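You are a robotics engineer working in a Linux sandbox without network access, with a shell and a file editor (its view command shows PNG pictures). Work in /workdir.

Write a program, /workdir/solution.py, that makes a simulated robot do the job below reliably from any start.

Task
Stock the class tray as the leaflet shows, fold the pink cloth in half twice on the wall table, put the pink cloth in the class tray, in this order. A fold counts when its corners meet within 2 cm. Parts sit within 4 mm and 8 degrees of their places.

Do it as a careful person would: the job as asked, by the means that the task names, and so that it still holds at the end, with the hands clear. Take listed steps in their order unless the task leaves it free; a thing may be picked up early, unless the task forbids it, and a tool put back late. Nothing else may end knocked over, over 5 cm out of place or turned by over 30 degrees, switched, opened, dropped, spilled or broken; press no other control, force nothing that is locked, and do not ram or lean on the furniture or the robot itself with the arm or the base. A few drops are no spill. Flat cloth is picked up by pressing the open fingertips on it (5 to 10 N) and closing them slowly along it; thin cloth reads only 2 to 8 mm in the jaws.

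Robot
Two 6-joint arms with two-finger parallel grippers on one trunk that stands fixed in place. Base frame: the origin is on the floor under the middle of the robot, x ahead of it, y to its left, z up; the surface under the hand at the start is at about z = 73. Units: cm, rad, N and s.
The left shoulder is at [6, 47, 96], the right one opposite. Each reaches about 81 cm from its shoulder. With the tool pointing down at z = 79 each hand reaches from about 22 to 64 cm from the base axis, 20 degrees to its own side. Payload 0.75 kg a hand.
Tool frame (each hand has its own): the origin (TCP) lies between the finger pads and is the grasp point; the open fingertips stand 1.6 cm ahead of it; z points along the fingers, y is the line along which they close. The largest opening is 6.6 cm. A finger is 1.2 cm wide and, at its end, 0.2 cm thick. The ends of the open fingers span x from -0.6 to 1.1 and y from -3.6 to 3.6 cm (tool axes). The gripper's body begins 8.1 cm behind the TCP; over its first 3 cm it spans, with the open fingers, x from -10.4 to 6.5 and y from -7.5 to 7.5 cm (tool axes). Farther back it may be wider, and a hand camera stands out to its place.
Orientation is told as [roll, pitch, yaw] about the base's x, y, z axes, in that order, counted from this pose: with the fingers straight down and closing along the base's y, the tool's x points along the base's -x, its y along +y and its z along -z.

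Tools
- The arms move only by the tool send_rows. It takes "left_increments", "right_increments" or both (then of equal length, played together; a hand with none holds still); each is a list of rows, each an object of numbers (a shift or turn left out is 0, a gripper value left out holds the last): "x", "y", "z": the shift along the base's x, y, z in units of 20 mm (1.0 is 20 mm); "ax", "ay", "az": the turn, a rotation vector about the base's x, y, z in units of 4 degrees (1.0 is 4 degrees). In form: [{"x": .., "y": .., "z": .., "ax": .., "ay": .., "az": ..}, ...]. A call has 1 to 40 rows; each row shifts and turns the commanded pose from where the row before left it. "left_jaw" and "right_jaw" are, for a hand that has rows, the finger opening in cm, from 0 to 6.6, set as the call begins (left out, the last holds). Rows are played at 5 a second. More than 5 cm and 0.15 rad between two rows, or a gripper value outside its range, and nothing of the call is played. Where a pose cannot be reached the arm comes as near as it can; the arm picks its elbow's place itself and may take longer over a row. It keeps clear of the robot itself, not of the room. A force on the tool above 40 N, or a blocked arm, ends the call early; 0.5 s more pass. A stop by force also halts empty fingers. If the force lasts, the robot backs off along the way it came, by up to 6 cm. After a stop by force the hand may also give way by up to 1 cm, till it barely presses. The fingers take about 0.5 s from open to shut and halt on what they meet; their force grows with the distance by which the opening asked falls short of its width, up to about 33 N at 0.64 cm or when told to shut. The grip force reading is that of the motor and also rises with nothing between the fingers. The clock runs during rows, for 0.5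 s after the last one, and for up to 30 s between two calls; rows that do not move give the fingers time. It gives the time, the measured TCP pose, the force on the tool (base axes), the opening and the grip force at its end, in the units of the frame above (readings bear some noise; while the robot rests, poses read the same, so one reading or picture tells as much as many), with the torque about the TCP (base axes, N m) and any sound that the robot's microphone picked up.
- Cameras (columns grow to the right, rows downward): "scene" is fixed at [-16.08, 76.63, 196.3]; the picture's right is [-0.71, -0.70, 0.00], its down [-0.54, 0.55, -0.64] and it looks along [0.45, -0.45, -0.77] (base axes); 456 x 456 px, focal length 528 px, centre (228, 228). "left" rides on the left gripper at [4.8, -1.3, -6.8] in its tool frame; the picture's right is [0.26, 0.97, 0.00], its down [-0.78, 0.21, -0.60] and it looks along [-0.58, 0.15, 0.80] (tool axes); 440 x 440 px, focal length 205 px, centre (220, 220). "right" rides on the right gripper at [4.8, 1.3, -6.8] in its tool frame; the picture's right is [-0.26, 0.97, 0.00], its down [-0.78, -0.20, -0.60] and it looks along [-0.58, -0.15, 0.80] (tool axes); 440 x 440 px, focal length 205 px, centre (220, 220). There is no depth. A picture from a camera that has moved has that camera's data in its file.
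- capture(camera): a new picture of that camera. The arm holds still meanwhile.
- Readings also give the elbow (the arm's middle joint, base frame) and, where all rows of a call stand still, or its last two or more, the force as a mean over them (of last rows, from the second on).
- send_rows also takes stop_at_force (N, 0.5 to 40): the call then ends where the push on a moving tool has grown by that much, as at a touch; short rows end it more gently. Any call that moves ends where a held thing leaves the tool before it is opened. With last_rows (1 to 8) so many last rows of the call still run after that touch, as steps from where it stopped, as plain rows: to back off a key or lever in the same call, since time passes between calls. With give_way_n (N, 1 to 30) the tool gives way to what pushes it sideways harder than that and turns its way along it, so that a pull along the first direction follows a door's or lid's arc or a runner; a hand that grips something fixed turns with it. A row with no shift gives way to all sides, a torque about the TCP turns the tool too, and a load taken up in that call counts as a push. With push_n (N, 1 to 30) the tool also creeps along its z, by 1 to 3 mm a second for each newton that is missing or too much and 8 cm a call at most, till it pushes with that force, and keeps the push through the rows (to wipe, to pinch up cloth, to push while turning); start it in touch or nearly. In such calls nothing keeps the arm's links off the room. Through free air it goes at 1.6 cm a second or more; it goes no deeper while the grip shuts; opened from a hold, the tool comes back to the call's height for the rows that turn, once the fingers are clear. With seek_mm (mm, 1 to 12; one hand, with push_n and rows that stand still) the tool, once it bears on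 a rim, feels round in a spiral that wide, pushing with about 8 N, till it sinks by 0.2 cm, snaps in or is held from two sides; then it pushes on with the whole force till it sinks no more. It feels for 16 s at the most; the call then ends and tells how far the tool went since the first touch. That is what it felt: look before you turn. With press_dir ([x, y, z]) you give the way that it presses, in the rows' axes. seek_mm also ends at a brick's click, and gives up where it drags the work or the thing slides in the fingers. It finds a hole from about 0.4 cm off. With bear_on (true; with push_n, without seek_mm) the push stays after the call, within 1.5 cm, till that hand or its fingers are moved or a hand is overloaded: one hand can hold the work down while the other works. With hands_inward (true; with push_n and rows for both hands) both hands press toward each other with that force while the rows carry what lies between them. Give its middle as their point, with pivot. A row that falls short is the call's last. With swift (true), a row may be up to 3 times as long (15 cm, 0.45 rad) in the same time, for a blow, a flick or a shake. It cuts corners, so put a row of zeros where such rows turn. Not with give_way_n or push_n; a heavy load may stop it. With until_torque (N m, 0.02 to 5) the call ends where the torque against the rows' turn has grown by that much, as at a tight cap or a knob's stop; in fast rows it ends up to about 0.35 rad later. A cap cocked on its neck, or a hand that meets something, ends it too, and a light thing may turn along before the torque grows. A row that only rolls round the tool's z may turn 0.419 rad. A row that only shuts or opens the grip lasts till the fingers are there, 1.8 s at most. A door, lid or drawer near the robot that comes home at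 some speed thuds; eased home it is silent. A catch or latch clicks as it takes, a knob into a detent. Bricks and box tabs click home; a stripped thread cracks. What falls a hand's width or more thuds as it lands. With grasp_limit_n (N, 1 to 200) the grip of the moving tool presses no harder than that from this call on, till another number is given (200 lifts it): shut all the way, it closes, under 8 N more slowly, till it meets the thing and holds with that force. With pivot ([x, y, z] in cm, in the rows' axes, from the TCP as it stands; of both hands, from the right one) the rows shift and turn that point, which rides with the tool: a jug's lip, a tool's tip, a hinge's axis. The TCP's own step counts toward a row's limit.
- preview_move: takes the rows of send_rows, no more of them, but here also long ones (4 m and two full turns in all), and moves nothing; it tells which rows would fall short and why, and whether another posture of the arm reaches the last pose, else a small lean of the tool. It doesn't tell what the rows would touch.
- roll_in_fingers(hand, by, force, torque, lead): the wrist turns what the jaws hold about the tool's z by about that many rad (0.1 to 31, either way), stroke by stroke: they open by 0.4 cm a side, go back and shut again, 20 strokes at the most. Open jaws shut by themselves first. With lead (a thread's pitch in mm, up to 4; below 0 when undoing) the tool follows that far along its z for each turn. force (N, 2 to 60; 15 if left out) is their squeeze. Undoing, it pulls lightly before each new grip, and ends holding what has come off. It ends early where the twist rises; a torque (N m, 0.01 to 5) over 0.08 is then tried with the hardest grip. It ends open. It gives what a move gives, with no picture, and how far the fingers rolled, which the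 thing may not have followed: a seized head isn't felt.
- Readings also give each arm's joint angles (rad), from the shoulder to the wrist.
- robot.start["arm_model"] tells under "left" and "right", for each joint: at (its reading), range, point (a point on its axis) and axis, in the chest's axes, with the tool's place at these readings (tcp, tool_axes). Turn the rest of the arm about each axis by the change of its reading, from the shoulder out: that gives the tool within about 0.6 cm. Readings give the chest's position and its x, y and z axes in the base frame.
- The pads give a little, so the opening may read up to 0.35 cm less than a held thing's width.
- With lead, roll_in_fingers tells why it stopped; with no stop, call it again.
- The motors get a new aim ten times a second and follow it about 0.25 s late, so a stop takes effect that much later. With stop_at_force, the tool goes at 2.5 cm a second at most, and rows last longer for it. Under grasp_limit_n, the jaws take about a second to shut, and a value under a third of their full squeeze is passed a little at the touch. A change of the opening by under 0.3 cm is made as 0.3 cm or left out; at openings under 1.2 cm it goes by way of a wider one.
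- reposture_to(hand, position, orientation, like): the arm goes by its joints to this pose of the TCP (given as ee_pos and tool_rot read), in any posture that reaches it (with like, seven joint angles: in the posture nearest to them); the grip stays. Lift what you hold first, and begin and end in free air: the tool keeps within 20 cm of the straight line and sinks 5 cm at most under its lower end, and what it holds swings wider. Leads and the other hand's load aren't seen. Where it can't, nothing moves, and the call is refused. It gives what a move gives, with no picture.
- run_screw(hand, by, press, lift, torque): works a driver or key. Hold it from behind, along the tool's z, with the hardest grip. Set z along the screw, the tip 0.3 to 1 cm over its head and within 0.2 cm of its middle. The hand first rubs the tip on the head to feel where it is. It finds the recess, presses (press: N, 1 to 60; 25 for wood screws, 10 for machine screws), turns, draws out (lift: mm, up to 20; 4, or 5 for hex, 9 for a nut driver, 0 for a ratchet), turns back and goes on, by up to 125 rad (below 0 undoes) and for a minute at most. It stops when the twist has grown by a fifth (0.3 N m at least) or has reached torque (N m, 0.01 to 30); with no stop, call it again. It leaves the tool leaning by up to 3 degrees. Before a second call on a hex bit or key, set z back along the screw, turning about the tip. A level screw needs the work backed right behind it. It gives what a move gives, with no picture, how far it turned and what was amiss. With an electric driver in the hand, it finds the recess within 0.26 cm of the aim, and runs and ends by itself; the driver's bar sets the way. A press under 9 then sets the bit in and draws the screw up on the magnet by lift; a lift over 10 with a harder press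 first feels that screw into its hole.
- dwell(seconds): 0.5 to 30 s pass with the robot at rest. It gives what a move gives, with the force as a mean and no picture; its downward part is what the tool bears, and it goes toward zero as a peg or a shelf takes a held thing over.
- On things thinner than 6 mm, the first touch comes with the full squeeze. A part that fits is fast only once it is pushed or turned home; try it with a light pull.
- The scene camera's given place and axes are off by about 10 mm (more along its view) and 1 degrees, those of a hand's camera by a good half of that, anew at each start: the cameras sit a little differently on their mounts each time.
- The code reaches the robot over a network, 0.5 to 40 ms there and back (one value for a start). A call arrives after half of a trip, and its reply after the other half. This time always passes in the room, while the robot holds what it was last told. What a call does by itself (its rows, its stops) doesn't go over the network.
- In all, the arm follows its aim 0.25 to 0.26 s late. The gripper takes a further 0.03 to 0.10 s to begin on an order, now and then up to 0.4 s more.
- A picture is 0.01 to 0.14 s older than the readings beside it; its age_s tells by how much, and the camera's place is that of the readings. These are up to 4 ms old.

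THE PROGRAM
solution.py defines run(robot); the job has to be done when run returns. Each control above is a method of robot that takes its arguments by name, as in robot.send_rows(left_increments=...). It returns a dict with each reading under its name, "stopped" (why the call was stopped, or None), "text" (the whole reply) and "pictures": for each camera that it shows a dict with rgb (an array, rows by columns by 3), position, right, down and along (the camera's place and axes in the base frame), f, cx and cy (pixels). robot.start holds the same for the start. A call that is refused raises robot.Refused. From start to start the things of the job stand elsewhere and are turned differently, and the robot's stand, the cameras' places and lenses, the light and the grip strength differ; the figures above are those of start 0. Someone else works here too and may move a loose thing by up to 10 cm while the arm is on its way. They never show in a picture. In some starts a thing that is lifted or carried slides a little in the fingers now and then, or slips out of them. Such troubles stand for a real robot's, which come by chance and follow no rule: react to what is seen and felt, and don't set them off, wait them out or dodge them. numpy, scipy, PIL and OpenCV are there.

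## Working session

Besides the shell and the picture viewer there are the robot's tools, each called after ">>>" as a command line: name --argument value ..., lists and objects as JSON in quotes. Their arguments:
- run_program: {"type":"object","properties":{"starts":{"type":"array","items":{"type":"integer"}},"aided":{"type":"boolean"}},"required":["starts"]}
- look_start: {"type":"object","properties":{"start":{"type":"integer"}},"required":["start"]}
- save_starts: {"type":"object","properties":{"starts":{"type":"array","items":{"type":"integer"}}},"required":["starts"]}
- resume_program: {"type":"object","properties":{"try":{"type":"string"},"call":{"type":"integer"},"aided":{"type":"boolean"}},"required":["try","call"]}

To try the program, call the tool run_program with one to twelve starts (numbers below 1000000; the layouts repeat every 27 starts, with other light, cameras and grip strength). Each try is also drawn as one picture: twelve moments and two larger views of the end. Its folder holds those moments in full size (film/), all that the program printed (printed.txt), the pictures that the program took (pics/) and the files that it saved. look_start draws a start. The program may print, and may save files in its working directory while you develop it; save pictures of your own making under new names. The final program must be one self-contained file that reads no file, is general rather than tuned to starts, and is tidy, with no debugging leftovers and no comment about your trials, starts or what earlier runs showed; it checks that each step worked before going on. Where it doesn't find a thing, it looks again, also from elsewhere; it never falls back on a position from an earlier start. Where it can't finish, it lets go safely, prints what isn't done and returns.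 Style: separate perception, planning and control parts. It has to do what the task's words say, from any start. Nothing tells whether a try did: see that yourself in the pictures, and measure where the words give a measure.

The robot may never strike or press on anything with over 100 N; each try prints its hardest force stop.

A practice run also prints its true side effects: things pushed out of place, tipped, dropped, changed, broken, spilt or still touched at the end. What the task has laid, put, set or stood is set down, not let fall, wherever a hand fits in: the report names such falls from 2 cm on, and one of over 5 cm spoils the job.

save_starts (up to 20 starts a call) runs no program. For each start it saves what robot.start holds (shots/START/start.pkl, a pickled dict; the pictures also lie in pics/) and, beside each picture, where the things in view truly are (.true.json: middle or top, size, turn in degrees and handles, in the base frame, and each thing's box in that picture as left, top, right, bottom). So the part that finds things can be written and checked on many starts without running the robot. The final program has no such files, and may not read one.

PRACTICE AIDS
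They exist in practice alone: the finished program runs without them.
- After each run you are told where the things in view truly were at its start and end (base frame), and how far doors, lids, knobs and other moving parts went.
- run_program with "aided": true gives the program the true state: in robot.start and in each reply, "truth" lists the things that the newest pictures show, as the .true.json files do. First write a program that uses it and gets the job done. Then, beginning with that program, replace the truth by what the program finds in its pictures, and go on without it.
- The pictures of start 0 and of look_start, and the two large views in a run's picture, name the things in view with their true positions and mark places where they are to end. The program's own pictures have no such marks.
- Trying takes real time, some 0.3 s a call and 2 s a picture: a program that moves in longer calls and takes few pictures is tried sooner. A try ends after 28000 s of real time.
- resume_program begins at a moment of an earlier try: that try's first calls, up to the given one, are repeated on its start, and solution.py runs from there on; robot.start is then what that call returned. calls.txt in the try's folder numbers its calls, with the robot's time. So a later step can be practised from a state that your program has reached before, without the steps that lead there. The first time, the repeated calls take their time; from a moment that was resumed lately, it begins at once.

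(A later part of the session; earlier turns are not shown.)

```bash
cd /workdir && cat src/m_arm.py src/p_job.py
```

```text
# ======================================================================================
# Control
# ======================================================================================

TOOL_DOWN = np.diag([-1.0, 1.0, -1.0])
ROW_SHIFT, ROW_TURN = 2.0, radians(4.0)
WAIST, SHOULDER, ELBOW, WRIST = 0, 1, 2, 4


class Lag:
    """How far each soft joint trails its command, learnt while the arm works."""

    FRICTION = np.radians([0.15, 0.6, 0.3, 0.25, 0.3, 0.3])
    PER_TORQUE = np.radians([0.0, 0.06, 0.04, 0.0, 0.0, 0.0])
    SAG = np.radians([0.0, -0.13, -0.12, 0.0, 0.0, 0.0])

    def __init__(self, kinematics):
        self.kinematics = kinematics
        prior = np.stack([np.zeros(6), self.SAG, self.FRICTION, self.PER_TORQUE], 1)
        self.normal = np.tile(np.diag([0.1, 10.0, 0.5, 30.0]), (6, 1, 1))
        self.moment = np.einsum("jab,jb->ja", self.normal, prior)
        self.weights = prior
        self.recent = np.zeros((2, 6))

    def features(self, q, way):
        load = np.r_[0, self.kinematics.weight_torques(q), 0, 0, 0]
        return np.stack([np.ones(6), load, way, way * abs(load)], 1)

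    def expected(self, q, way):
        return (self.features(q, way) * self.weights).sum(1) + (self.recent * [1 - way, 1 + way]).sum(0) / 2

    def learn(self, q, way, lag, moved):
        x = self.features(q, way) * moved[:, None]
        self.normal += x[:, :, None] * x[:, None, :]
        self.moment += x * lag[:, None]
        self.weights = np.linalg.solve(self.normal, self.moment[..., None])[..., 0]
        self.recent *= ~moved
        self.correct(way * moved, lag - self.expected(q, way))

    def correct(self, way, miss):
        """Allow for what the joints have just fallen short by, until they next turn far."""
        self.recent += 0.55 * np.clip(miss, -0.01, 0.01) * [way < 0, way > 0]


class Arm:
    """Moves one hand to true poses, allowing for joint friction and joint offsets."""

    def __init__(self, robot, side):
        self.robot, self.side = robot, side
        self.kinematics = Kinematics(side)
        self.camera = HandCamera(self.kinematics)
        self.lag = Lag(self.kinematics)
        self.offsets = np.zeros(6)
        self.way, self.turned_at = np.zeros(6), np.zeros(6)
        self.take(robot.start)
        self.aim = self.q.copy()
        self.aim_known = False
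        self.load = self.other = None

    def take(self, reply):
        turn = Rotation.from_euler("xyz", reply[self.side + "_tool_rot"]).as_matrix()
        self.read = Pose(reply[self.side + "_ee_pos"], turn @ TOOL_DOWN)
        self.q = self.kinematics.inverse(self.read, np.delete(reply[self.side + "_joint angles"], 2))
        self.width = reply[self.side + "_width"]
        self.force = np.array(reply[self.side + "_contact_force"])
        self.reply = reply

    @property
    def pose(self):
        return self.kinematics.forward(self.q + self.offsets)

    def angles(self, pose, near=None):
        """The joint readings at which the tool truly has this pose."""
        return self.kinematics.inverse(pose, (self.q if near is None else near) + self.offsets) - self.offsets

    def jump(self, pose):
        """Go to a pose through free air by the joints; the command is exactly known afterwards."""
        q = self.kinematics.inverse(pose) - self.offsets
        self.way = np.sign(q - self.q)
        aim = q + self.lag.expected(q, self.way)
        goal = self.kinematics.forward(aim)
        orientation = Rotation.from_matrix(goal.R @ TOOL_DOWN).as_euler("xyz")
        self.take(self.robot.reposture_to(hand=self.side, position=goal.p.tolist(), orientation=orientation.tolist(),
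                                          like=np.insert(aim, 2, 0.0).tolist()))
        self.aim, self.aim_known = aim, True

    def renew_aim(self):
        """In free air, set a command that was only reckoned."""
        if not self.aim_known and self.q[WRIST] > 0.2:
            with suppress(self.robot.Refused):
                self.jump(self.pose)

    def trace(self, poses, step):
        """Joint angles along straight lines through the poses, easing out at the end."""
        here, q, angles = self.pose, self.q, []
        for pose in poses:
            shift, turn = here.gap(pose)
            count = max(1, ceil(shift / step), ceil(turn / (0.035 * step)))
            for share in np.arange(1, count + 1) / count:
                q = self.angles(here.toward(pose, share), q)
                angles.append(q)
            here = pose
        before = angles[-2] if len(angles) > 1 else self.q
        if abs(q - before).max() > 0.02:
            angles.insert(-1, 0.25 * before + 0.75 * q)
        return angles

    def aims(self, angles, least=radians(0.1)):
        """Commands that lead each joint by its friction in the way that it turns."""
        aims, last, self.turned_at = [], self.q, self.q
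        for q in angles:
            turning = abs(q - last) > least
            way = np.where(turning, np.sign(q - last), self.way)
            self.turned_at = np.where(way != self.way, last, self.turned_at)
            self.way, last = way, np.where(turning, q, last)
            aims.append(q + self.lag.expected(q, self.way))
        return aims

    def rows(self, aims):
        rows, here = [], self.kinematics.forward(self.aim)
        for aim in aims:
            pose = self.kinematics.forward(aim)
            shift, turn = here.gap(pose)
            count = max(1, ceil(shift / 4.8), ceil(turn / 0.145))
            values = np.r_[(pose.p - here.p) / ROW_SHIFT, rot_vector(pose.R @ here.R.T) / ROW_TURN] / count
            rows += [dict(zip(("x", "y", "z", "ax", "ay", "az"), values.tolist()))] * count
            here = pose
        self.aim = aims[-1]
        return rows

    def guess_aim(self, friction=1.0):
        """Reckon the command from the readings after a call has changed it by itself."""
        self.aim = self.q + friction * self.lag.expected(self.q, self.way)
        self.aim_known = False

    def review(self):
        """Learn from the joints that have just slid: their lag if the command is known, else the command."""
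        slid = (self.q - self.turned_at) * self.way
        if abs(self.aim - self.q - self.lag.expected(self.q, self.way)).max() > radians(3.0):
            say('  LOST AIM', self.side, np.degrees(self.aim - self.q), self.q)  #D
            self.guess_aim()
        elif self.aim_known:
            self.lag.learn(self.q, self.way, self.aim - self.q, slid > radians(1.0))
        else:
            self.aim = np.where(slid > radians(0.6), self.q + self.lag.expected(self.q, self.way), self.aim)

    def move(self, *poses, step=3.0, **options):
        return follow({self: self.trace(poses, step)}, **options)

    def turns_to(self, point, target, joints):
        return self.kinematics.nudge(self.q + self.offsets, point, target, joints)

    def turn(self, *turns, free=True):
        """Turn some joints a little from where they are; the others rest in the middle of their friction."""
        angles, self.way = [self.q + turn for turn in turns], np.zeros(6)
        if play({self: self.rows(self.aims(angles, radians(0.025)))}) and free:
            self.lag.correct(self.way, angles[-1] - self.q)

    def nudge(self, point, target):
        """Correct the place of a point of the tool without the shoulder, which sticks the most."""
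        self.turn(self.turns_to(point, target, [WAIST, ELBOW, WRIST]))

    def jaws(self, width, rows=2, **options):
        """Work the fingers while no joint leans on its friction, so that the hand keeps still."""
        self.way = np.zeros(6)
        play({self: self.rows([self.q + self.lag.expected(self.q, self.way)] * rows)}, width, **options)

    def picture(self):
        return self.robot.capture(camera=self.side)["pictures"][self.side]

    def look(self):
        return self.camera.view(self.picture(), self.q, self.offsets, self.width)


def play(rows, jaw=None, **options):
    """Send each arm its rows; false if the robot stopped, which sets both arms' commands to where they are."""
    first_arm, count = next(iter(rows)), max(map(len, rows.values()))
    for first in range(0, count, 40):
        call = {arm.side + "_increments": (own + [{}] * (count - len(own)))[first:first + 40] for arm, own in rows.items()}
        call.update({arm.side + "_jaw": float(jaw) for arm in rows if jaw is not None})
        reply = first_arm.robot.send_rows(**call, **options)
        for arm in (first_arm, first_arm.other):
            arm.take(reply)
            if reply["stopped"]:
                arm.guess_aim(0.0)
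        if reply["stopped"]:
            return False
    return True


def follow(angles, **options):
    """Lead each arm through its list of joint angles."""
    done = play({arm: arm.rows(arm.aims(own)) for arm, own in angles.items()}, **options)
    for arm in angles if done else ():
        arm.review()
    return done


def move_together(arms, paths, **options):
    """Move both hands along paths with equally many close poses."""
    angles = {arm: [arm.q] for arm in arms}
    for arm, path in zip(arms, paths):
        for pose in path:
            angles[arm].append(arm.angles(pose, angles[arm][-1]))
    return follow({arm: own[1:] for arm, own in angles.items()}, **options)


def glide(arms, goals, step=1.5, **options):
    """Move both hands straight to their goals."""
    gaps = np.array([arm.pose.gap(goal) for arm, goal in zip(arms, goals)])
    count = max(2, ceil((gaps / (step, 0.08)).max()))
    shares = np.arange(1, count + 1) / count
    return move_together(arms, [[arm.pose.toward(goal, share) for share in shares] for arm, goal in zip(arms, goals)], **options)


def press(rows, force, **options):
    """Play rows while the fingertips press down on the table."""
    play(rows, push_n=force, press_dir=[0, 0, -1], **options)
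    for arm in rows:
        arm.guess_aim(0.0)


def level_fingertips(arms, force):
    """Tilt the pressing hands in small steps until both fingertips of each bear alike."""
    ways = dict.fromkeys(arms, 0)
    for _ in range(8):
        rows = {}
        for arm in arms:
            closing = arm.pose.R[:, 1]
            tilt = degrees(closing[2]) + 0.1
            way = -np.sign(tilt) * (abs(tilt) > 0.13)
            step = way * radians(0.75 * abs(tilt) + (0.08 if way == ways[arm] else 0.25))
            turn = unit(np.cross(closing, UP)) * step / ROW_TURN
            rows[arm], ways[arm] = [{"ax": turn[0], "ay": turn[1]}, {}], way or ways[arm]
        say('  tilt', [round(degrees(a.pose.R[2, 1]), 2) for a in arms])  #D
        if not any(own[0]["ax"] or own[0]["ay"] for own in rows.values()):
            return
        press(rows, force)


# ======================================================================================
# The job: getting to know the room
# ======================================================================================

# Looks for the left hand: x, y, z, then turn from the radial direction, lean and roll in degrees.
CLOTH_LOOKS = [(32, 14, 100, 0, 0, 20), (36, 4, 102, 0, 10, 55), (42, -2, 100, 0, 25, 20), (45, 0, 96, 35, 25, -35),
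               (40, 8, 90, -30, 10, 70), (38, 12, 90, 0, -10, -20), (28, 20, 88, 0, 25, 0)]
PART_LOOKS = [(35, 30, 95, 15, -15, 0), (35, 48, 95, -17, -15, 0), (44, 54, 94, -25, -20, 0), (44, 39, 94, -3, -20, 0),
              (44, 24, 94, 16, -20, 0), (54, 24, 94, 10, -5, 0), (54, 39, 94, -5, -5, 0), (54, 54, 94, -23, -5, 0),
              (60, 50, 92, -18, 10, 0), (60, 34, 92, -2, 10, 0)]
TRAY_LOOKS = [(36, 32, 100, 0, 0, 15), (48, 32, 98, 0, -10, 25)]
LOOK_CHANGES = [(0, 0, 0, 0, 0, 0), (-2, 4, 3, 0, -5, -20), (-1, -2, 2, 0, 5, 20)]
PARKING = (36, 42, 98, 0, 0, 0)


def look_pose(arm, x, y, z, turn, lean, roll):
    """A pose given for the left hand; the right one takes its mirror image."""
    side = -arm.kinematics.sign
    place = np.array([x, side * y, z])
    azimuth = bearing(place - arm.kinematics.shoulder) + side * radians(turn)
    return Pose(place, tool_axes(azimuth, radians(lean), side * radians(roll)))


class Station:
    """The two arms and what they know of the room."""

    def __init__(self, robot):
        self.robot = robot
        self.left, self.right = self.arms = Arm(robot, "left"), Arm(robot, "right")
        self.left.other, self.right.other = self.right, self.left
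        self.room = None

    def travel(self, arm, goal, load=None, jaw=None):
        """Go through free air to above the goal, once the other hand is out of the way."""
        other = arm.other
        if norm(other.pose.p - goal.p) < 33 and other.pose.p[1] * other.kinematics.sign > -25:
            self.park(other)
        self.go(arm, goal, load, jaw)

    def go(self, arm, goal, load=None, jaw=None):
        if jaw is not None and raised(arm.pose).p[2] > arm.pose.p[2] + 0.5:
            arm.move(raised(arm.pose))
        if arm.q[WRIST] < 0.08:
            self.unfold_wrist(arm)
        route = plan_route(arm.kinematics, self.room, arm.pose, goal, load) if self.room else [goal]
        if not arm.move(*route, step=3.5 if load else 4.5, jaw=jaw):
            raise Trouble(f"the {arm.side} hand was stopped on its way")
        if norm(arm.pose.p - route[-1].p) > 2.0:
            say('  SHORT', arm.side, arm.pose.p - route[-1].p, arm.q)  #D
            arm.move(route[-1])
        arm.renew_aim()

    @staticmethod
    def unfold_wrist(arm):
        """Bend the wrist back to its usual side, high above the table."""
        q = arm.kinematics.inverse(arm.pose.shifted(8 * UP))
        arm.move(arm.pose.shifted(8 * UP))
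        say('  UNFOLD', arm.side, arm.q)  #D
        arm.jump(arm.kinematics.forward(np.r_[q[:3], 0.0, 0.6, 0.0]))

    def park(self, arm):
        self.travel(arm, look_pose(arm, *PARKING))

    def release(self, arm, opening):
        arm.jaws(opening, 3)
        arm.load = None
        arm.move(raised(arm.pose), step=2.0)

    def let_go(self):
        """Empty both hands and lift them clear; a part that is still held is first lowered onto what is below it."""
        for arm in self.arms:
            if arm.load and arm.width > 1.0:
                drop = distances(self.room.floors(), arm.load.moved(arm.pose).hull()).min()
                arm.move(arm.pose.shifted(-max(drop - 0.3, 0) * UP), step=1.0, stop_at_force=20)
            if arm.width < 6.0 or raised(arm.pose).p[2] > arm.pose.p[2] + 0.5:
                self.release(arm, min(arm.width + 2.0, 6.6))

    def looks(self, arm, places, load=None):
        views = []
        for place in places:
            self.travel(arm, look_pose(arm, *place), load, None if load else 6.6)
            view = arm.look()
            views.append(view.without([load.moved(view.tool)]) if load else view)
        return views

    def calibrate(self):
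        """Find the hand cameras' mounts and the arms' joint offsets from the sight of the open cloth; gives both hands' views."""
        shots, trouble = {arm: [] for arm in self.arms}, None
        for change in LOOK_CHANGES:
            for arm in self.arms:
                for place in CLOTH_LOOKS:
                    self.travel(arm, look_pose(arm, *np.add(place, change)), jaw=6.6)
                    shots[arm].append((arm.picture(), arm.read, arm.q))
                self.park(arm)
            try:
                offsets, views = find_all_offsets([arm.camera for arm in self.arms], shots.values(), [arm.width for arm in self.arms])
            except Trouble as cause:
                trouble = cause
                continue
            self.left.offsets, self.right.offsets = offsets
            return views
        raise trouble

    def get_to_know_room(self):
        for arm in self.arms:
            arm.jump(look_pose(arm, *PARKING))
        left_views, right_views = self.calibrate()
        cloth_views, part_views = left_views + right_views, self.looks(self.left, PART_LOOKS) + left_views
        low, high = find_table(part_views + right_views, find_cloth(cloth_views))
        self.room = Room(low, high, find_board(part_views, low, high), find_leaflet(cloth_views + part_views[:7], low, high))
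        self.look_for_tray()
        self.note_cloth(cloth_views)
        self.search(leaflet_parts(), part_views, low + [0, 55, 0], high)

    def note_cloth(self, views):
        """Note where the open cloth lies; false if its four edges are not seen."""
        corners = find_cloth(views)
        say('  cloth', corners[:, :2].ravel(), tcloth())  #D
        if np.isnan(corners).any():
            return False
        self.room.cloth, self.room.spots = corners, flat_spots(views, corners)
        return True

    def look_for_cloth(self):
        views = []
        for places in (CLOTH_LOOKS[:2], CLOTH_LOOKS[2:5]):
            for arm in self.arms[::-1]:
                views += self.looks(arm, places)
            if self.note_cloth(views):
                return
        raise Trouble("the cloth is not lying open on the table")

    def search(self, parts, views, low, high):
        low, high = np.maximum(low, self.room.low) - 1, np.minimum(high, self.room.high) + 1
        floors = (TABLE_Z, TABLE_Z + BOARD_TOP)
        maps = {kind: likely_places(views, kind, low, high, floors) for kind in {part.kind for part in parts}}
        for part in parts:
            found = find_part(part, maps[part.kind], views)
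            if found:
                self.room.parts[part.colour] = found

    def look_for(self, part, near):
        """Search round the place where a part was last, then all over the table."""
        room = self.room
        points = [room.low + [x, y, 0] for y in (85, 60, 40, 15) for x in (12, 34)]
        if near is not None:
            points = [near] + sorted(points, key=lambda point: norm(point - near))
        for point in points:
            arm, views = min(self.arms, key=lambda arm: norm(arm.kinematics.shoulder - point)), []
            for pose in looks_round(arm.kinematics, room, point):
                self.travel(arm, pose, jaw=6.6)
                views.append(arm.look())
                dbg(arm, 'search', None)  #D
            if views:
                self.search([part], views, point - 17, point + 17)
            say('  searched', part, point, room.parts.get(part.colour) and room.parts[part.colour].centre)  #D
            if part.colour in room.parts:
                return
        raise Trouble(f"the {part} is nowhere to be seen")

    def look_for_tray(self, load=None):
        views = self.looks(self.right, TRAY_LOOKS, load)
        tray = find_tray(views, self.room.stocked, self.room.low, self.room.high)
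        if tray is None:
            raise Trouble("the tray is nowhere to be seen")
        self.room.tray = tray
```

```bash
cd /workdir && cat src/q_stock.py
```

```text
# ======================================================================================
# The job: stocking the tray
# ======================================================================================

DIP_JOINTS = [WAIST, SHOULDER, WRIST]
SEARCH_PATTERN = [(0, 0), (0, 0), (-0.15, 0), (0.15, 0), (0, 0.15), (0, -0.15), (0, 0), (-0.25, 0), (0.25, 0)]


class Stocker:
    """Brings the parts to the tray; the left hand sets each down for the right one in the middle of the table."""

    def __init__(self, station):
        self.station, self.room = station, station.room
        self.left, self.right = station.arms
        self.last_seen = None

    def stock(self, part):
        self.last_seen, troubles = None, []
        for _ in range(14):
            if part.colour not in self.room.parts:
                self.station.look_for(part, self.last_seen)
            try:
                if self.advance(self.room.parts[part.colour]):
                    return
            except Trouble as trouble:
                say('TROUBLE', G['r'].n, part, trouble)  #D
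                troubles.append(str(trouble))
                self.room.parts.pop(part.colour, None)
                self.station.let_go()
                if len(troubles) > 5:
                    break
        raise Trouble(troubles[-1] if troubles else f"the {part} could not be stood up")

    def advance(self, part):
        """Take the part one step nearer to its place; true once it sits there."""
        room, self.last_seen = self.room, part.centre
        if room.is_seated(part):
            room.stocked.append(room.parts.pop(part.colour))
            return True
        if part.upright:
            grasp = plan_carry(self.right.kinematics, room, part, [(0, room.seated(part))], release_heights(part))
            if grasp.pose:
                held = self.pick(self.right, part, grasp)
                return held is not None and self.insert(held)
        goals = self.relay(part)
        arm, grasp = min(((arm, plan_carry(arm.kinematics, room, part, goals)) for arm in self.station.arms),
                         key=lambda choice: choice[1].cost)
        if grasp.pose is None:
            raise Trouble(f"no hand can get at the {part}")
        held = self.pick(arm, part, grasp)
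        if held:
            self.put_down(arm, goals)
        return False

    def relay(self, part):
        """Spools catch in cloth, so they go beside it; tubes and pots go on it, where they cannot roll."""
        if part.kind is SPOOL:
            return relay_goals(part, bare_spot(self.room)[0])
        return relay_goals(part, relay_spot(self.room, [arm.kinematics.shoulder for arm in self.station.arms], part))

    def sight(self, arm, part, radius):
        view = arm.look()
        seen = refit_part(part, view, radius)
        dbg(arm, 'sight', seen or part)  #D
        if seen is None:
            raise Trouble(f"the {part} is not where it was")
        return seen if seen.upright else with_cap_found(seen, [view])

    def pick(self, arm, part, grasp):
        """Take a part and lift it a little; gives it in the tool's frame, or None if the grasp needs new thought."""
        say('pick', arm.side, part, part.centre, part.axis, desc(grasp))  #D
        self.station.travel(arm, grasp.pose.shifted(-5 * grasp.pose.R[:, 2]), jaw=6.6)
        seen = self.sight(arm, part, 3.0)
        if norm(seen.centre - part.centre) > 1.2 or seen.axis @ part.axis < 0.95:
            self.room.parts[part.colour] = seen
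            return None
        pose = grasp.pose.shifted(seen.centre - part.centre)
        arm.move(raised(pose), pose.shifted(3.0 * UP), step=2.0, jaw=grasp.opening)
        seen = self.sight(arm, seen, 1.5)
        pose = grasp.pose.turned(np.cross(part.axis, seen.axis) * (not part.upright), part.centre).shifted(seen.centre - part.centre)
        arm.move(pose.shifted(0.15 * UP), step=1.2)
        for _ in range(2):
            if norm(arm.pose(PAD) - pose(PAD)) > 0.18:
                arm.nudge(PAD, pose(PAD))
        say('  at', arm.pose.p - pose.p)  #D
        arm.jaws(0.0, 6, grasp_limit_n=7)
        arm.jaws(0.0, grasp_limit_n=200)
        say('  width', arm.width, arm.reply[arm.side + '_gripper_force'], arm.pose.p - pose.p)  #D
        held = seen.moved(arm.pose.inverse())
        if not (self.holds(arm, part) and arm.move(arm.pose.shifted(2 * UP), step=1.0)):
            raise Trouble(f"the fingers did not get hold of the {part}")
        arm.load = replace(held, centre=held.centre * [1, 0, 1], axis=unit(held.axis * [1, 0, 1]))
        del self.room.parts[part.colour]
        return arm.load

    @staticmethod
    def holds(arm, part):
        return abs(arm.width - 2 * part.kind.radius + 0.2) < 0.45

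    def carry(self, arm, pose):
        try:
            self.station.travel(arm, pose, arm.load)
        finally:
            self.last_seen = arm.pose.p

    def feel(self, arm, screens=()):
        """Look at the held part, except where things may hide it; gives the view."""
        if not self.holds(arm, arm.load):
            raise Trouble(f"the {arm.load} slipped out of the fingers")
        view = arm.look()
        found = refit_held(arm.load, view.without(screens))
        dbg(arm, 'held', found.moved(view.tool), norm(found.centre - arm.load.centre), found.centre)  #D
        if found.fit > 0.35:
            arm.load = found
        return view

    def put_down(self, arm, goals):
        """Set the held part down without pressing on it."""
        for _ in range(3):
            release = plan_release(arm.kinematics, self.room, arm.load, goals)
            if release.pose is None:
                raise Trouble(f"the {arm.load} cannot be set down as it is held")
            goal = arm.load.moved(release.pose)
            self.carry(arm, release.pose)
            arm.move(release.pose.shifted(2.5 * UP), step=2.0)
            self.feel(arm)
            pose = min(holding_poses(arm.load, goal), key=lambda pose: pose.gap(release.pose)[1])
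            if pose.gap(release.pose)[1] < 0.15:
                break
        arm.move(pose.shifted(0.9 * UP), step=1.0)
        middle = arm.load.centre
        for _ in range(3):
            above = (arm.pose(middle) - goal.centre)[2]
            if above > 0.35:
                arm.nudge(middle, arm.pose(middle) - (above - 0.2) * UP)
        say('  down', arm.pose.p - pose.p, arm.force)  #D
        self.room.parts[goal.colour] = replace(goal, centre=arm.pose(middle) - (arm.pose(middle) - goal.centre) * UP)
        self.station.release(arm, release.opening)

    def refit_tray(self, view, stock, reaches):
        """False if the tray is not where it was."""
        tray = fit_tray(self.room.tray, stock, view.without(self.room.parts.values()), reaches)
        if tray.fit > 0.4:
            self.room.tray = tray
        dbgtray(self.right, tray)  #D
        return tray.fit > 0.4

    def survey(self, reaches=(10, 6, 4, 3, 2, 2), screens=()):
        """Look at the part in the right hand and at the tray behind it."""
        view = self.feel(self.right, screens)
        return self.refit_tray(view.without([self.right.load.moved(view.tool)]), self.room.stocked, reaches)

    def insert(self, part):
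        """Bring the held part into its place; true if it is seen to sit there."""
        arm, room = self.right, self.room
        for aside in SEARCH_PATTERN:
            release = self.hover(part)
            if release.pose is None:
                break
            if self.line_up(aside) and self.dip():
                self.lower(part.place[2] + max((release.pose(arm.load.foot) - room.seated(part).foot)[2], 0.25))
                self.station.release(arm, release.opening)
                return self.check_seat(part)
        self.put_down(arm, self.relay(part))
        return False

    def foot_miss(self):
        """Where the held part's foot is, from the middle of its mouth, in the tray's axes."""
        return self.room.tray.pose.local(self.right.pose(self.right.load.foot)) - mouth_of(self.right.load)

    def lean(self):
        return norm(np.cross(self.right.pose.R @ self.right.load.axis, self.room.tray.pose.R[:, 2]))

    def hover(self, part):
        """Hold the part upright just above its mouth, in a way that will let the fingers go; gives that release."""
        arm, room, height = self.right, self.room, 0.9
        for _ in range(8):
            release = plan_release(arm.kinematics, room, arm.load, [(0, room.seated(part))], release_heights(part), arm.pose)
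            miss = self.foot_miss()
            say('  hover', part, miss, 'lean', degrees(self.lean()), desc(release))  #D
            if release.pose is None:
                break
            turn = arm.pose.gap(release.pose)[1]
            if norm(miss[:2]) < 0.8 and 0.4 < miss[2] < 1.6 and self.lean() < 0.045 and turn < 0.2:
                return release
            if miss[2] < 0.4 and norm(miss[:2]) < 3:
                arm.move(arm.pose.shifted((1.4 - miss[2]) * UP), step=1.0)
            if norm(miss[:2]) > 3 or turn > 0.3:
                self.carry(arm, release.pose)
                if not self.survey((20, 14, 10, 8, 6, 4, 3, 2, 2)):
                    self.station.look_for_tray(arm.load)
            else:
                pose = release.pose.shifted(room.tray.pose(mouth_of(part) + height * UP) - release.pose(arm.load.foot))
                arm.move(pose.shifted(0.8 * UP), pose, step=1.5)
                self.survey()
                height += np.clip(0.9 - self.foot_miss()[2], -0.3, 0.7)
        return Move()

    def line_up(self, aside):
        """Shift the part until a turn of the shoulder alone would lead its foot into the mouth."""
        arm = self.right
        for _ in range(4):
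            for attempt in range(4):
                if self.foot_miss()[2] < 0.15 or self.lean() > 0.075:
                    return False
                turns = arm.turns_to(arm.load.foot, self.room.tray.pose(mouth_of(arm.load) + [*aside, 0]), DIP_JOINTS)
                turns[SHOULDER] = 0.0
                off = norm(arm.kinematics.forward(arm.q + arm.offsets + turns)(arm.load.foot) - arm.pose(arm.load.foot))
                say('    off', off)  #D
                if off < (0.06 if attempt else 0.1):
                    break
                arm.turn(turns)
            if attempt == 0:
                break
            self.survey()
        return True

    def dip(self):
        """Lower the lined-up part; true if its foot is seen to have entered the mouth."""
        arm, part, tray = self.right, self.right.load, self.room.tray.pose
        slant = arm.turns_to(part.foot, tray(mouth_of(part) - 0.4 * UP), DIP_JOINTS) * np.eye(6)[SHOULDER]
        onward = arm.turns_to(part.foot, arm.pose(part.foot) - 0.55 * UP, DIP_JOINTS)
        arm.turn(slant / 3, slant * 2 / 3, slant, slant, slant + onward, free=False)
        say('  dipped', self.foot_miss(), arm.force)  #D
        if self.foot_miss()[2] > 0.15 or -0.6 < self.foot_miss()[2] < -0.2:
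            arm.turn(onward, 1.5 * onward, free=False)
        cup = replace(part, centre=tray(mouth_of(part) + (0.2 - part.kind.half) * UP), axis=tray.R[:, 2])
        self.survey(screens=[] if part.kind is SPOOL else [cup])
        miss = self.foot_miss()
        say('  PECK', part.kind.name, miss, 'IN' if miss[2] < -0.4 and norm(miss[:2]) < 0.55 else 'blocked', arm.force)  #D
        return miss[2] < -0.4 and norm(miss[:2]) < 0.55

    def lower(self, level):
        """Slide the part down its hole or peg until its foot is at this level of the tray."""
        arm, tray = self.right, self.room.tray.pose
        now = arm.load.moved(arm.pose)
        start = arm.pose.turned(np.cross(now.axis, tray.R[:, 2]), now.foot).shifted(tray(np.r_[now.place[:2], level]) - now.foot)
        for _ in range(6):
            height = tray.local(arm.pose(arm.load.foot))[2]
            if height < level + 0.25:
                return
            arm.move(start.shifted(max(height - 2.0 - level, 0) * tray.R[:, 2]), step=0.7)
            say('  lower', tray.local(arm.pose(arm.load.foot)) - [*arm.load.place[:2], level], arm.force)  #D
            if tray.local(arm.pose(arm.load.foot))[2] > height - 0.1:
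                return

    def check_seat(self, part):
        room, view = self.room, self.right.look()
        G['part'] = room.seated(part); G['t'] = None  #D
        self.refit_tray(view.without([room.seated(part)]), room.stocked, (12, 8, 6, 4, 3, 2, 2))
        seen = fit_part(room.seated(part), [view], [8, 8, 8, 40, 40, 40], (4, 3, 2, 2))
        dbg(self.right, 'seated', seen, room.tray.pose.local(seen.foot) - part.place, part_quality(seen, [view]));dbgtray(self.right, room.tray)  #D
        if part_quality(seen, [view]) < 0.15 or not room.is_seated(seen):
            raise Trouble(f"the {part} did not go home")
        room.stocked.append(part)
        return True
```

```bash
cd /workdir && cat src/h_plan.py src/c_cloth.py
```

```text
# ======================================================================================
# Planning: grasps, places and routes
# ======================================================================================

TRAVEL_Z = TABLE_Z + 8.7
GRIP_HEIGHT = {SPOOL: -0.1, TUBE: 2.2, POT: 0.8}
MOUTHS = {SPOOL: Tray.PEG_TOP, TUBE: 2.76, POT: 1.83}
BEST_PITCH = {SPOOL: radians(20), TUBE: radians(35), POT: radians(30)}


def grid(xs, ys, zs):
    return np.stack(np.meshgrid(xs, ys, zs), -1).reshape(-1, 3)


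@lru_cache
def hand_points(opening):
    """Points on the gripper, in its frame."""
    fingers = [grid(np.linspace(-0.5 - 0.3 * back, 1.05 + 0.17 * back, 4),
                    np.outer([-1, 1], opening / 2 + np.array([0, 0.3 + 0.41 * back])).ravel(), [1.6 - back])
               for back in (0, 0.5, 1, 1.5, 2, 2.6, 3.3, 4, 5, 6, 7, 8.3)]
    return np.vstack([*fingers,
                      grid([-2.6, 0, 2.6], np.linspace(-7.5, 7.5, 11), [-8.1, -11.1]),
                      grid([-10.4, -8, -5.5], [-2.5, 0, 2.5], [-8.1, -10.5, -13]),
                      grid([3.5, 5, 6.5], [-3, -1, 1, 3], [-6.5, -8.1, -10.5]),
                      grid([-4, 4], [-4, 0, 4], [-14, -17, -20, -23])])


class Room:
    """All that is known of the table and of what stands on it."""

    def __init__(self, low, high, board, leaflet):
        self.low, self.high, self.board, self.leaflet = low, high, board, leaflet
        self.tray = self.cloth = self.spots = None
        self.parts, self.stocked = {}, []

    def seated(self, part):
        return replace(part, centre=self.tray.pose(part.place + part.kind.half * UP), axis=self.tray.pose.R[:, 2])

    def is_seated(self, part):
        miss = self.tray.pose.local(part.foot) - part.place
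        return norm(miss[:2]) < 0.45 and abs(miss[2]) < 0.55 and part.axis[2] > 0.985

    def things(self, skip=None):
        loose = [part for part in self.parts.values() if skip is None or part.colour != skip.colour]
        return loose + [self.seated(part) for part in self.stocked]

    def floors(self):
        table = Box(Pose([0, 0, 0]), self.low - 5 * UP, self.high)
        return [table] + [thing.solids()[0] for thing in (self.board, self.tray) if thing]

    def fixtures(self):
        """The wall, the robot's own deck and the leaflet."""
        origin = Pose([0, 0, 0])
        solids = [Box(origin, (self.high[0] - 0.3, -99, 0), (120, 99, 200)), Box(origin, (-30, -40, 0), (17, 40, 83))]
        return solids + ([self.leaflet] if self.leaflet else [])

    def obstacles(self, skip=None):
        solids = self.fixtures() + [solid for thing in (self.board, self.tray) if thing for solid in thing.solids()[1:]]
        return solids + [solid for part in self.things(skip) for solid in part.solids()]


def distances(solids, points):
    low, high = points.min(0), points.max(0)
    near = [s for s in solids if norm(s.centre - np.clip(s.centre, low, high)) < s.size + 3]
    return np.min([s.distance(points) for s in near] + [np.full(len(points), 9.0)], 0)


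def clearance(pose, opening, obstacles, floors=()):
    """The room round the hand, less an allowance that grows with the distance from the fingertips."""
    local = hand_points(opening)
    points, allowance = pose(local), 0.06 * (1.6 - local[:, 2])
    room = (distances(obstacles, points) - allowance).min()
    return -1.0 if floors and (distances(floors, points) - allowance).min() < 0 else room


def posture_cost(kinematics, pose):
    """How awkward a pose and the lift from it are for the arm; infinite if out of reach."""
    if pose.R[2, 2] > -0.55 or abs(pose.R[2, 1]) > 0.36:
        return np.inf
    lifted = pose.shifted(9 * UP)
    span = max(kinematics.wrist_range(pose), kinematics.wrist_range(lifted))
    if span > 59.7:
        return np.inf
    q = kinematics.inverse(pose)
    spare, bend = np.minimum(q - kinematics.LOW, kinematics.HIGH - q), min(q[4], kinematics.inverse(lifted)[4])
    if spare.min() < 0.04 or bend < 0.1:
        return np.inf
    return (0.1 * max(span - 54, 0) ** 2 + 8 * np.maximum(0.3 - spare, 0).max() + 6 * max(0.35 - bend, 0)
            + 0.5 * q[3] ** 2 + 0.1 * q[5] ** 2 + 8 * pose.R[2, 1] ** 2)


def crowding_cost(room):
    return np.inf if room < -0.15 else 6 * max(1.2 - room, 0) ** 3


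def axis_frame(axis):
    first, second = across(axis)
    return np.c_[first, second, axis]


def spins(part):
    """Frames with z along the part's axis; for a lying part, only those whose x is about vertical."""
    if part.upright:
        return [axis_frame(part.axis) @ rot_z(a) for a in np.radians(np.arange(0, 360, 10))]
    side = unit(np.cross(UP, part.axis))
    level = np.c_[np.cross(side, part.axis), side, part.axis]
    return [level @ rot_z(a) for a in np.radians([-20, -10, 0, 10, 20, 160, 170, 180, 190, 200])]


Move = namedtuple("Move", "cost pose opening", defaults=(np.inf, None, 0.0))


def best_move(moves):
    return min(moves, key=lambda move: move.cost, default=Move())


def plan_grasp(kinematics, room, part, pitch):
    """The best way to take a part with the fingers at this angle to its axis."""
    obstacles, floors, kind, moves = room.obstacles(part), room.floors(), part.kind, []
    height = GRIP_HEIGHT[kind] if abs(pitch) < 1.0 else 0.0
    for frame in spins(part):
        axes = frame @ tool_axes(0, pitch)
        pose = Pose(part.centre + height * part.axis - axes @ PAD, axes)
        cost = posture_cost(kinematics, pose)
        if cost == np.inf:
            continue
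        for spare in (2.1, 1.2):
            opening = min(2 * kind.radius + spare, 6.6)
            tips = np.vstack([pose(hand_points(width)[:16]) for width in (opening, 2 * kind.radius)])
            rise = max((0.75 if part.upright else 0.2) - distances(floors, tips).min(), 0)
            lifted = pose.shifted(rise * unit(UP - axes[2, 1] * axes[:, 1]))
            bite = (lifted(hand_points(0)[:16]) - part.centre)[:, 2].min() - (0.4 if part.upright else -0.2) * min(kind.half, 1)
            if bite < 0 or (part.upright and kind is not SPOOL):
                gap = clearance(lifted, opening, obstacles, floors)
                moves.append(Move(cost + crowding_cost(gap) + 0.8 * (2.1 - spare) + 0.5 * rise, lifted, opening))
    return best_move(moves)


def holding_poses(held, goal):
    """Tool poses that bring a held part (given in the tool's frame) to the goal."""
    frame = axis_frame(held.axis)
    if not goal.upright:
        side = unit(np.cross(held.axis, np.cross([0, 1, 0], held.axis)))
        frame = np.c_[np.cross(side, held.axis), side, held.axis]
    return [Pose(goal.centre - spin @ frame.T @ held.centre, spin @ frame.T) for spin in spins(goal)]


def plan_release(kinematics, room, held, goals, heights=(0.0,), present=None):
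    """The best pose for letting go at one of the goals (cost, part); the part may be let go a little high."""
    obstacles, moves = room.obstacles(held), []
    floors = [Box(floor.pose.shifted(-0.25 * UP), -floor.half, floor.half) for floor in room.floors()]
    for goal_cost, goal in goals:
        for pose in holding_poses(held, goal):
            cost = goal_cost + posture_cost(kinematics, pose)
            if present and norm(present.p - pose.p) < 12:
                cost += min(10 * present.gap(pose)[1], 2.0)
            for height, spare in product(heights, (2.1, 0.8)) if cost < np.inf else ():
                opening, raised = min(2 * held.kind.radius + spare, 6.6), pose.shifted(height * UP)
                gap = clearance(raised, opening, obstacles, floors)
                fall_cost = 2 * height + 40 * (height > 2)
                moves.append(Move(cost + crowding_cost(gap) + fall_cost + 0.3 * (2.1 - spare), raised, opening))
    return best_move(moves)


def mouth_of(part):
    """Where the part's foot enters its cup or meets its peg, in the tray's frame."""
    return np.r_[part.place[:2], MOUTHS[part.kind]]


def release_heights(part):
    return (0.0, 0.6, 1.2, 1.7, 2.4) if part.kind is SPOOL else (0.0,)


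def plan_carry(kinematics, room, part, goals, heights=(0.0,)):
    """The grasp that suits both where the part is and where it is to go."""
    moves = []
    for pitch in np.radians(np.arange(-20, 51, 5) if part.upright else np.arange(40, 141, 10)):
        grasp = plan_grasp(kinematics, room, part, pitch)
        cost = grasp.cost + 3 * (pitch - BEST_PITCH[part.kind]) ** 2 * part.upright
        if cost < best_move(moves).cost:
            release = plan_release(kinematics, room, part.moved(grasp.pose.inverse()), goals, heights)
            moves.append(grasp._replace(cost=cost + release.cost))
    return best_move(moves)


def relay_spot(room, shoulders, part):
    """A smooth, free spot on the cloth that both hands reach."""
    points, creases = room.spots
    span = np.max([norm((points - shoulder)[:, :2], axis=1) for shoulder in shoulders], 0)
    room_round = distances(room.obstacles(part), points + UP)
    return points[np.argmin(span + 500 * creases + 3 * np.maximum(7 - room_round, 0))]


def bare_spot(room):
    """Where both hands reach the bare strip between the table's front edge and the cloth, and its width there."""
    near_edge, ys = room.cloth[[0, 3]], np.arange(-8.0, 5.0)
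    widths = np.minimum(np.interp(ys, near_edge[:, 1], near_edge[:, 0]) - room.low[0], 9.0)
    best = np.argmax(np.minimum(widths, 7.0) - 0.03 * abs(ys + 2))
    return np.array([room.low[0] + widths[best] / 2 + 0.1, ys[best], TABLE_Z]), widths[best]


def relay_goals(part, spot):
    """Standing on the spot, or else lying there, best with the cap toward the robot."""
    goals = [(0.0, replace(part, centre=spot + part.kind.half * UP, axis=UP))]
    if not part.upright:
        goals += [(10 + 2 * turn ** 2, replace(part, centre=spot + part.kind.radius * UP, axis=heading(pi + turn)))
                  for turn in np.radians(np.arange(-180, 180, 20))]
    return goals


def looks_round(kinematics, room, point):
    """Poses from which the hand's camera sees the surroundings of a point from several sides."""
    away, poses = (point - kinematics.shoulder) * [1, 1, 0], []
    for short, aside in ((5, -8), (5, 8), (15, 5), (15, -5)):
        azimuth = bearing(away) + aside / norm(away)
        for span in np.clip(norm(away) - short, 28, 60) - np.arange(0, 20, 3):
            lean = radians(np.interp(span, (50, 60), (-12, 15)))
            pose = Pose(kinematics.shoulder + span * heading(azimuth) - 4 * UP, tool_axes(azimuth, lean))
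            if kinematics.reaches(pose) and clearance(pose, 6.6, room.obstacles()) > 1.5:
                poses.append(pose)
                break
    return poses


def raised(pose, load=None):
    """The pose, lifted until the hand and its load are above all that stands on the table."""
    points = hand_points(6.6) if load is None else np.vstack([hand_points(6.6), load.hull()])
    return pose.shifted(max(TRAVEL_Z - pose(points)[:, 2].min(), 0) * UP)


def plan_route(kinematics, room, start, goal, load=None):
    """Poses from above the start to above the goal, swung by the joints and drawn in where needed."""
    ends = [raised(start, load), raised(goal, load)]
    first, last = (kinematics.inverse(pose) for pose in ends)
    count = max(2, ceil(abs(last - first).max() / 0.15))
    obstacles, routes = room.obstacles(load), []
    for inward in (0, 5, 10, 16):
        route = []
        for share in np.arange(1, count) / count:
            pose = kinematics.forward(first + share * (last - first))
            pull = inward * min(1, 3 * share, 3 - 3 * share) * unit((kinematics.shoulder - pose.p) * [1, 1, 0])
            route.append(raised(pose.shifted(pull), load))
        routes.append((min(min(clearance(pose, 6.6, obstacles) for pose in route), 1.0) - 0.01 * inward, route))
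    return [ends[0], *max(routes, key=lambda route: route[0])[1], ends[1]]


# ======================================================================================
# Perception: the cloth, and the arms' joint offsets from its edges
# ======================================================================================

CLOTH_Z = TABLE_Z + 0.12


def cloth_mask(view, least=1500):
    red, blue = chroma(view.rgb)
    pink = (red > 0.28) & (red < 1.15) & (blue > 0.02) & (blue < red * 0.85) & (view.rgb[..., 0] > 55)
    mask = cv2.morphologyEx(pink.astype(np.uint8), cv2.MORPH_OPEN, np.ones((3, 3)))
    _, labels, stats, _ = cv2.connectedComponentsWithStats(mask)
    return (mask & (stats[:, cv2.CC_STAT_AREA] >= least)[labels]).astype(np.uint8)


def cloth_outline(view):
    """Pixels on the cloth's outline, with the outward normals."""
    pixels, normals = [np.zeros((0, 2))], [np.zeros((0, 2))]
    for contour in cv2.findContours(cloth_mask(view), cv2.RETR_EXTERNAL, cv2.CHAIN_APPROX_NONE)[0]:
        line = contour[:, 0].astype(float)
        along = unit(np.roll(line, -5, 0) - np.roll(line, 5, 0))
        pixels.append(line[::4])
        normals.append((along[:, ::-1] * [-1, 1])[::4])
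    pixels, normals = np.vstack(pixels), np.vstack(normals)
    seen = view.sees(pixels) & view.sees(pixels + 4 * normals)
    pixels, normals = pixels[seen], normals[seen]
    if not len(pixels):
        return pixels, normals
    profiles = view.profiles(pixels, normals, 3)
    offsets, strength = peaks(rises(profiles[..., 1] - profiles[..., 0]))
    inside, outside = profiles[:, 0], profiles[:, -1]
    clean = (strength > 5) & (outside.mean(1) > 0.4 * inside.mean(1)) & (chroma(outside)[0] < 0.62 * chroma(inside)[0])
    return (pixels + normals * offsets[:, None])[clean], normals[clean]


def table_gains(views):
    """Colour gains that make the table top round the cloth neutral."""
    colours = []
    for view in views:
        pixels, normals = cloth_outline(view)
        colours.append(view.sample(pixels + 5 * normals))
    colours = np.vstack(colours)
    return 1 / np.median(colours / colours.mean(1, keepdims=True), 0)


def find_offsets(camera, views):
    """The joint offsets that make the open cloth's four edges agree in all views, and its corners."""
    outlines = [cloth_outline(view) for view in views]
    points = [view.on_level(pixels, CLOTH_Z) for view, (pixels, _) in zip(views, outlines)]
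    tangents = [unit(view.on_level(pixels + normals[:, ::-1] * [-1, 1], CLOTH_Z) - p)
                for view, (pixels, normals), p in zip(views, outlines, points)]
    facing = np.concatenate([np.arctan2(t[:, 0], -t[:, 1]) for t in tangents])
    if len(facing) < 200:
        raise Trouble("the cloth is not in sight")
    yaw = np.angle(np.exp(4j * facing).sum()) / 4
    sides = np.round((facing - yaw) / (pi / 2)).astype(int) % 4
    usable = np.cos(4 * (facing - yaw)) > 0.3
    if min(np.bincount(sides[usable], minlength=4)) < 10:
        raise Trouble("an edge of the cloth is not in sight")
    points = np.vstack(points)
    middle = np.median(points, 0)
    ranges = np.concatenate([norm(v.on_level(o[0], CLOTH_Z) - v.camera.p, axis=1) for v, o in zip(views, outlines)])
    angles = yaw + np.arange(4) * pi / 2
    spans = [np.median((points[usable & (sides == k)] - middle) @ heading(angles[k])) for k in range(4)]

    def misses(x):
        for view in views:
            camera.place(view, x[:6])
        flat = np.vstack([view.on_level(pixels, CLOTH_Z) for view, (pixels, _) in zip(views, outlines)]) - middle
        across = flat[:, 0] * np.cos(x[6:10])[sides] + flat[:, 1] * np.sin(x[6:10])[sides] - x[10:][sides]
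        return (across * views[0].f / ranges)[usable]

    x = np.r_[np.zeros(6), angles, spans]
    stiffness = np.r_[200, 60, 60, 60, 60, 20, np.full(4, 1.0), np.full(4, 0.01)]
    start = x.copy()
    for scale in (12, 6, 3, 1.5, 0.8, 0.8):
        now = misses(x)
        slopes = np.stack([(misses(x + 1e-4 * e) - now) / 1e-4 for e in np.eye(14)], 1)
        x += robust_step(slopes, -now, np.ones(len(now)), scale, stiffness, start - x)
    lines = np.c_[np.cos(x[6:10]), np.sin(x[6:10])]
    corners = [np.r_[np.linalg.solve(lines[[k - 1, k]], x[10:][[k - 1, k]]), 0] + middle for k in range(4)]
    return x[:6], np.array(corners)


def waist_offsets(shoulders, corners):
    """The turn of each arm about its waist that makes both see the cloth in the same place, and how far they still differ."""
    left, right = corners
    right = min((np.roll(right, k, 0) for k in range(4)), key=lambda c: norm(c - left))
    swing = np.transpose([way * np.cross(UP, c - shoulder)[:, :2].ravel() for way, shoulder, c in zip((1, -1), shoulders, (left, right))])
    apart = (right - left)[:, :2].ravel()
    turns = robust_step(swing, apart, np.ones(8), 0.2, [1.0, 1.0], np.zeros(2))
    return turns, abs(apart - swing @ turns).max()


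def find_all_offsets(cameras, shots, widths):
    """Each arm's joint offsets and true views, from its shots of the cloth: (picture, read tool pose, joint angles)."""
    offsets, views, corners = [], [], []
    for camera, own, width in zip(cameras, shots, widths):
        pictures, tools, angles = zip(*own)
        camera.find_mount(pictures, tools, width)
        camera.gains = np.ones(3)
        camera.gains = table_gains([camera.view(picture, q, 0, width) for picture, q in zip(pictures, angles)])
        views.append([camera.view(picture, q, 0, width) for picture, q in zip(pictures, angles)])
        for found, result in zip((offsets, corners), find_offsets(camera, views[-1])):
            found.append(result)
    turns, disagreement = waist_offsets([camera.kinematics.shoulder for camera in cameras], corners)
    if not disagreement < 1.2:
        raise Trouble("the two hands' cameras do not agree on where the cloth is")
    for camera, own, turn, own_views in zip(cameras, offsets, turns, views):
        own[0] = turn * camera.kinematics.sign
        for view in own_views:
            camera.place(view, own)
    return offsets, views


def edge_points(views):
    """Points on the cloth's outline on the table, with their outward directions."""
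    points, facing = [], []
    for view in views:
        pixels, normals = cloth_outline(view)
        flat = view.on_level(pixels, CLOTH_Z)
        along = unit(view.on_level(pixels + normals[:, ::-1] * [-1, 1], CLOTH_Z) - flat)
        points.append(flat)
        facing.append(np.cross(UP, along))
    return np.vstack(points), np.vstack(facing)


def find_cloth(views, beyond=0.0):
    """The corners, anticlockwise from the near right one, from the outline beyond this x; not a number where an edge is not seen."""
    points, facing = edge_points(views)
    points, facing = points[points[:, 0] > beyond], facing[points[:, 0] > beyond]
    lines = np.full((4, 3), np.nan)
    yaw = np.angle(np.exp(4j * np.arctan2(facing[:, 1], facing[:, 0])).sum()) / 4
    for k in range(4):
        normal = heading(yaw + pi + k * pi / 2)
        along, side = np.cross(UP, normal), points[facing @ normal > 0.87]
        if len(side) >= 6:
            middle = np.median(side, 0)
            shift, slope = robust_step(np.c_[np.ones(len(side)), (side - middle) @ along], (side - middle) @ normal,
                                       np.ones(len(side)), 0.15, [0.01, 3.0], np.zeros(2))
            normal = normal - slope * along
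            lines[k] = normal[0], normal[1], -normal @ middle - shift
    meetings = np.cross(lines, np.roll(lines, -1, 0))
    return np.c_[meetings[:, :2] / meetings[:, 2:], np.full(4, CLOTH_Z)]


def open_corner(view, near):
    """The far left corner of cloth that lies flat near a point; not a number if there is none."""
    rows, columns = np.nonzero(cloth_mask(view) & view.free)
    points = view.on_level(np.c_[columns, rows], CLOTH_Z)
    points = points[norm(points - near, axis=1) < 5]
    corner = points[np.argmax(points @ [1, 1, 0])] if len(points) else np.full(3, np.nan)
    return corner if norm(corner - near) < 4 and view.sees(view.project(corner + 0.3 * circle(4))).all() else np.full(3, np.nan)


def cloth_size(corners):
    """Its depth and its width."""
    sides = norm(np.roll(corners, -1, 0) - corners, axis=1)
    return (sides[:2] + sides[2:]) / 2
```

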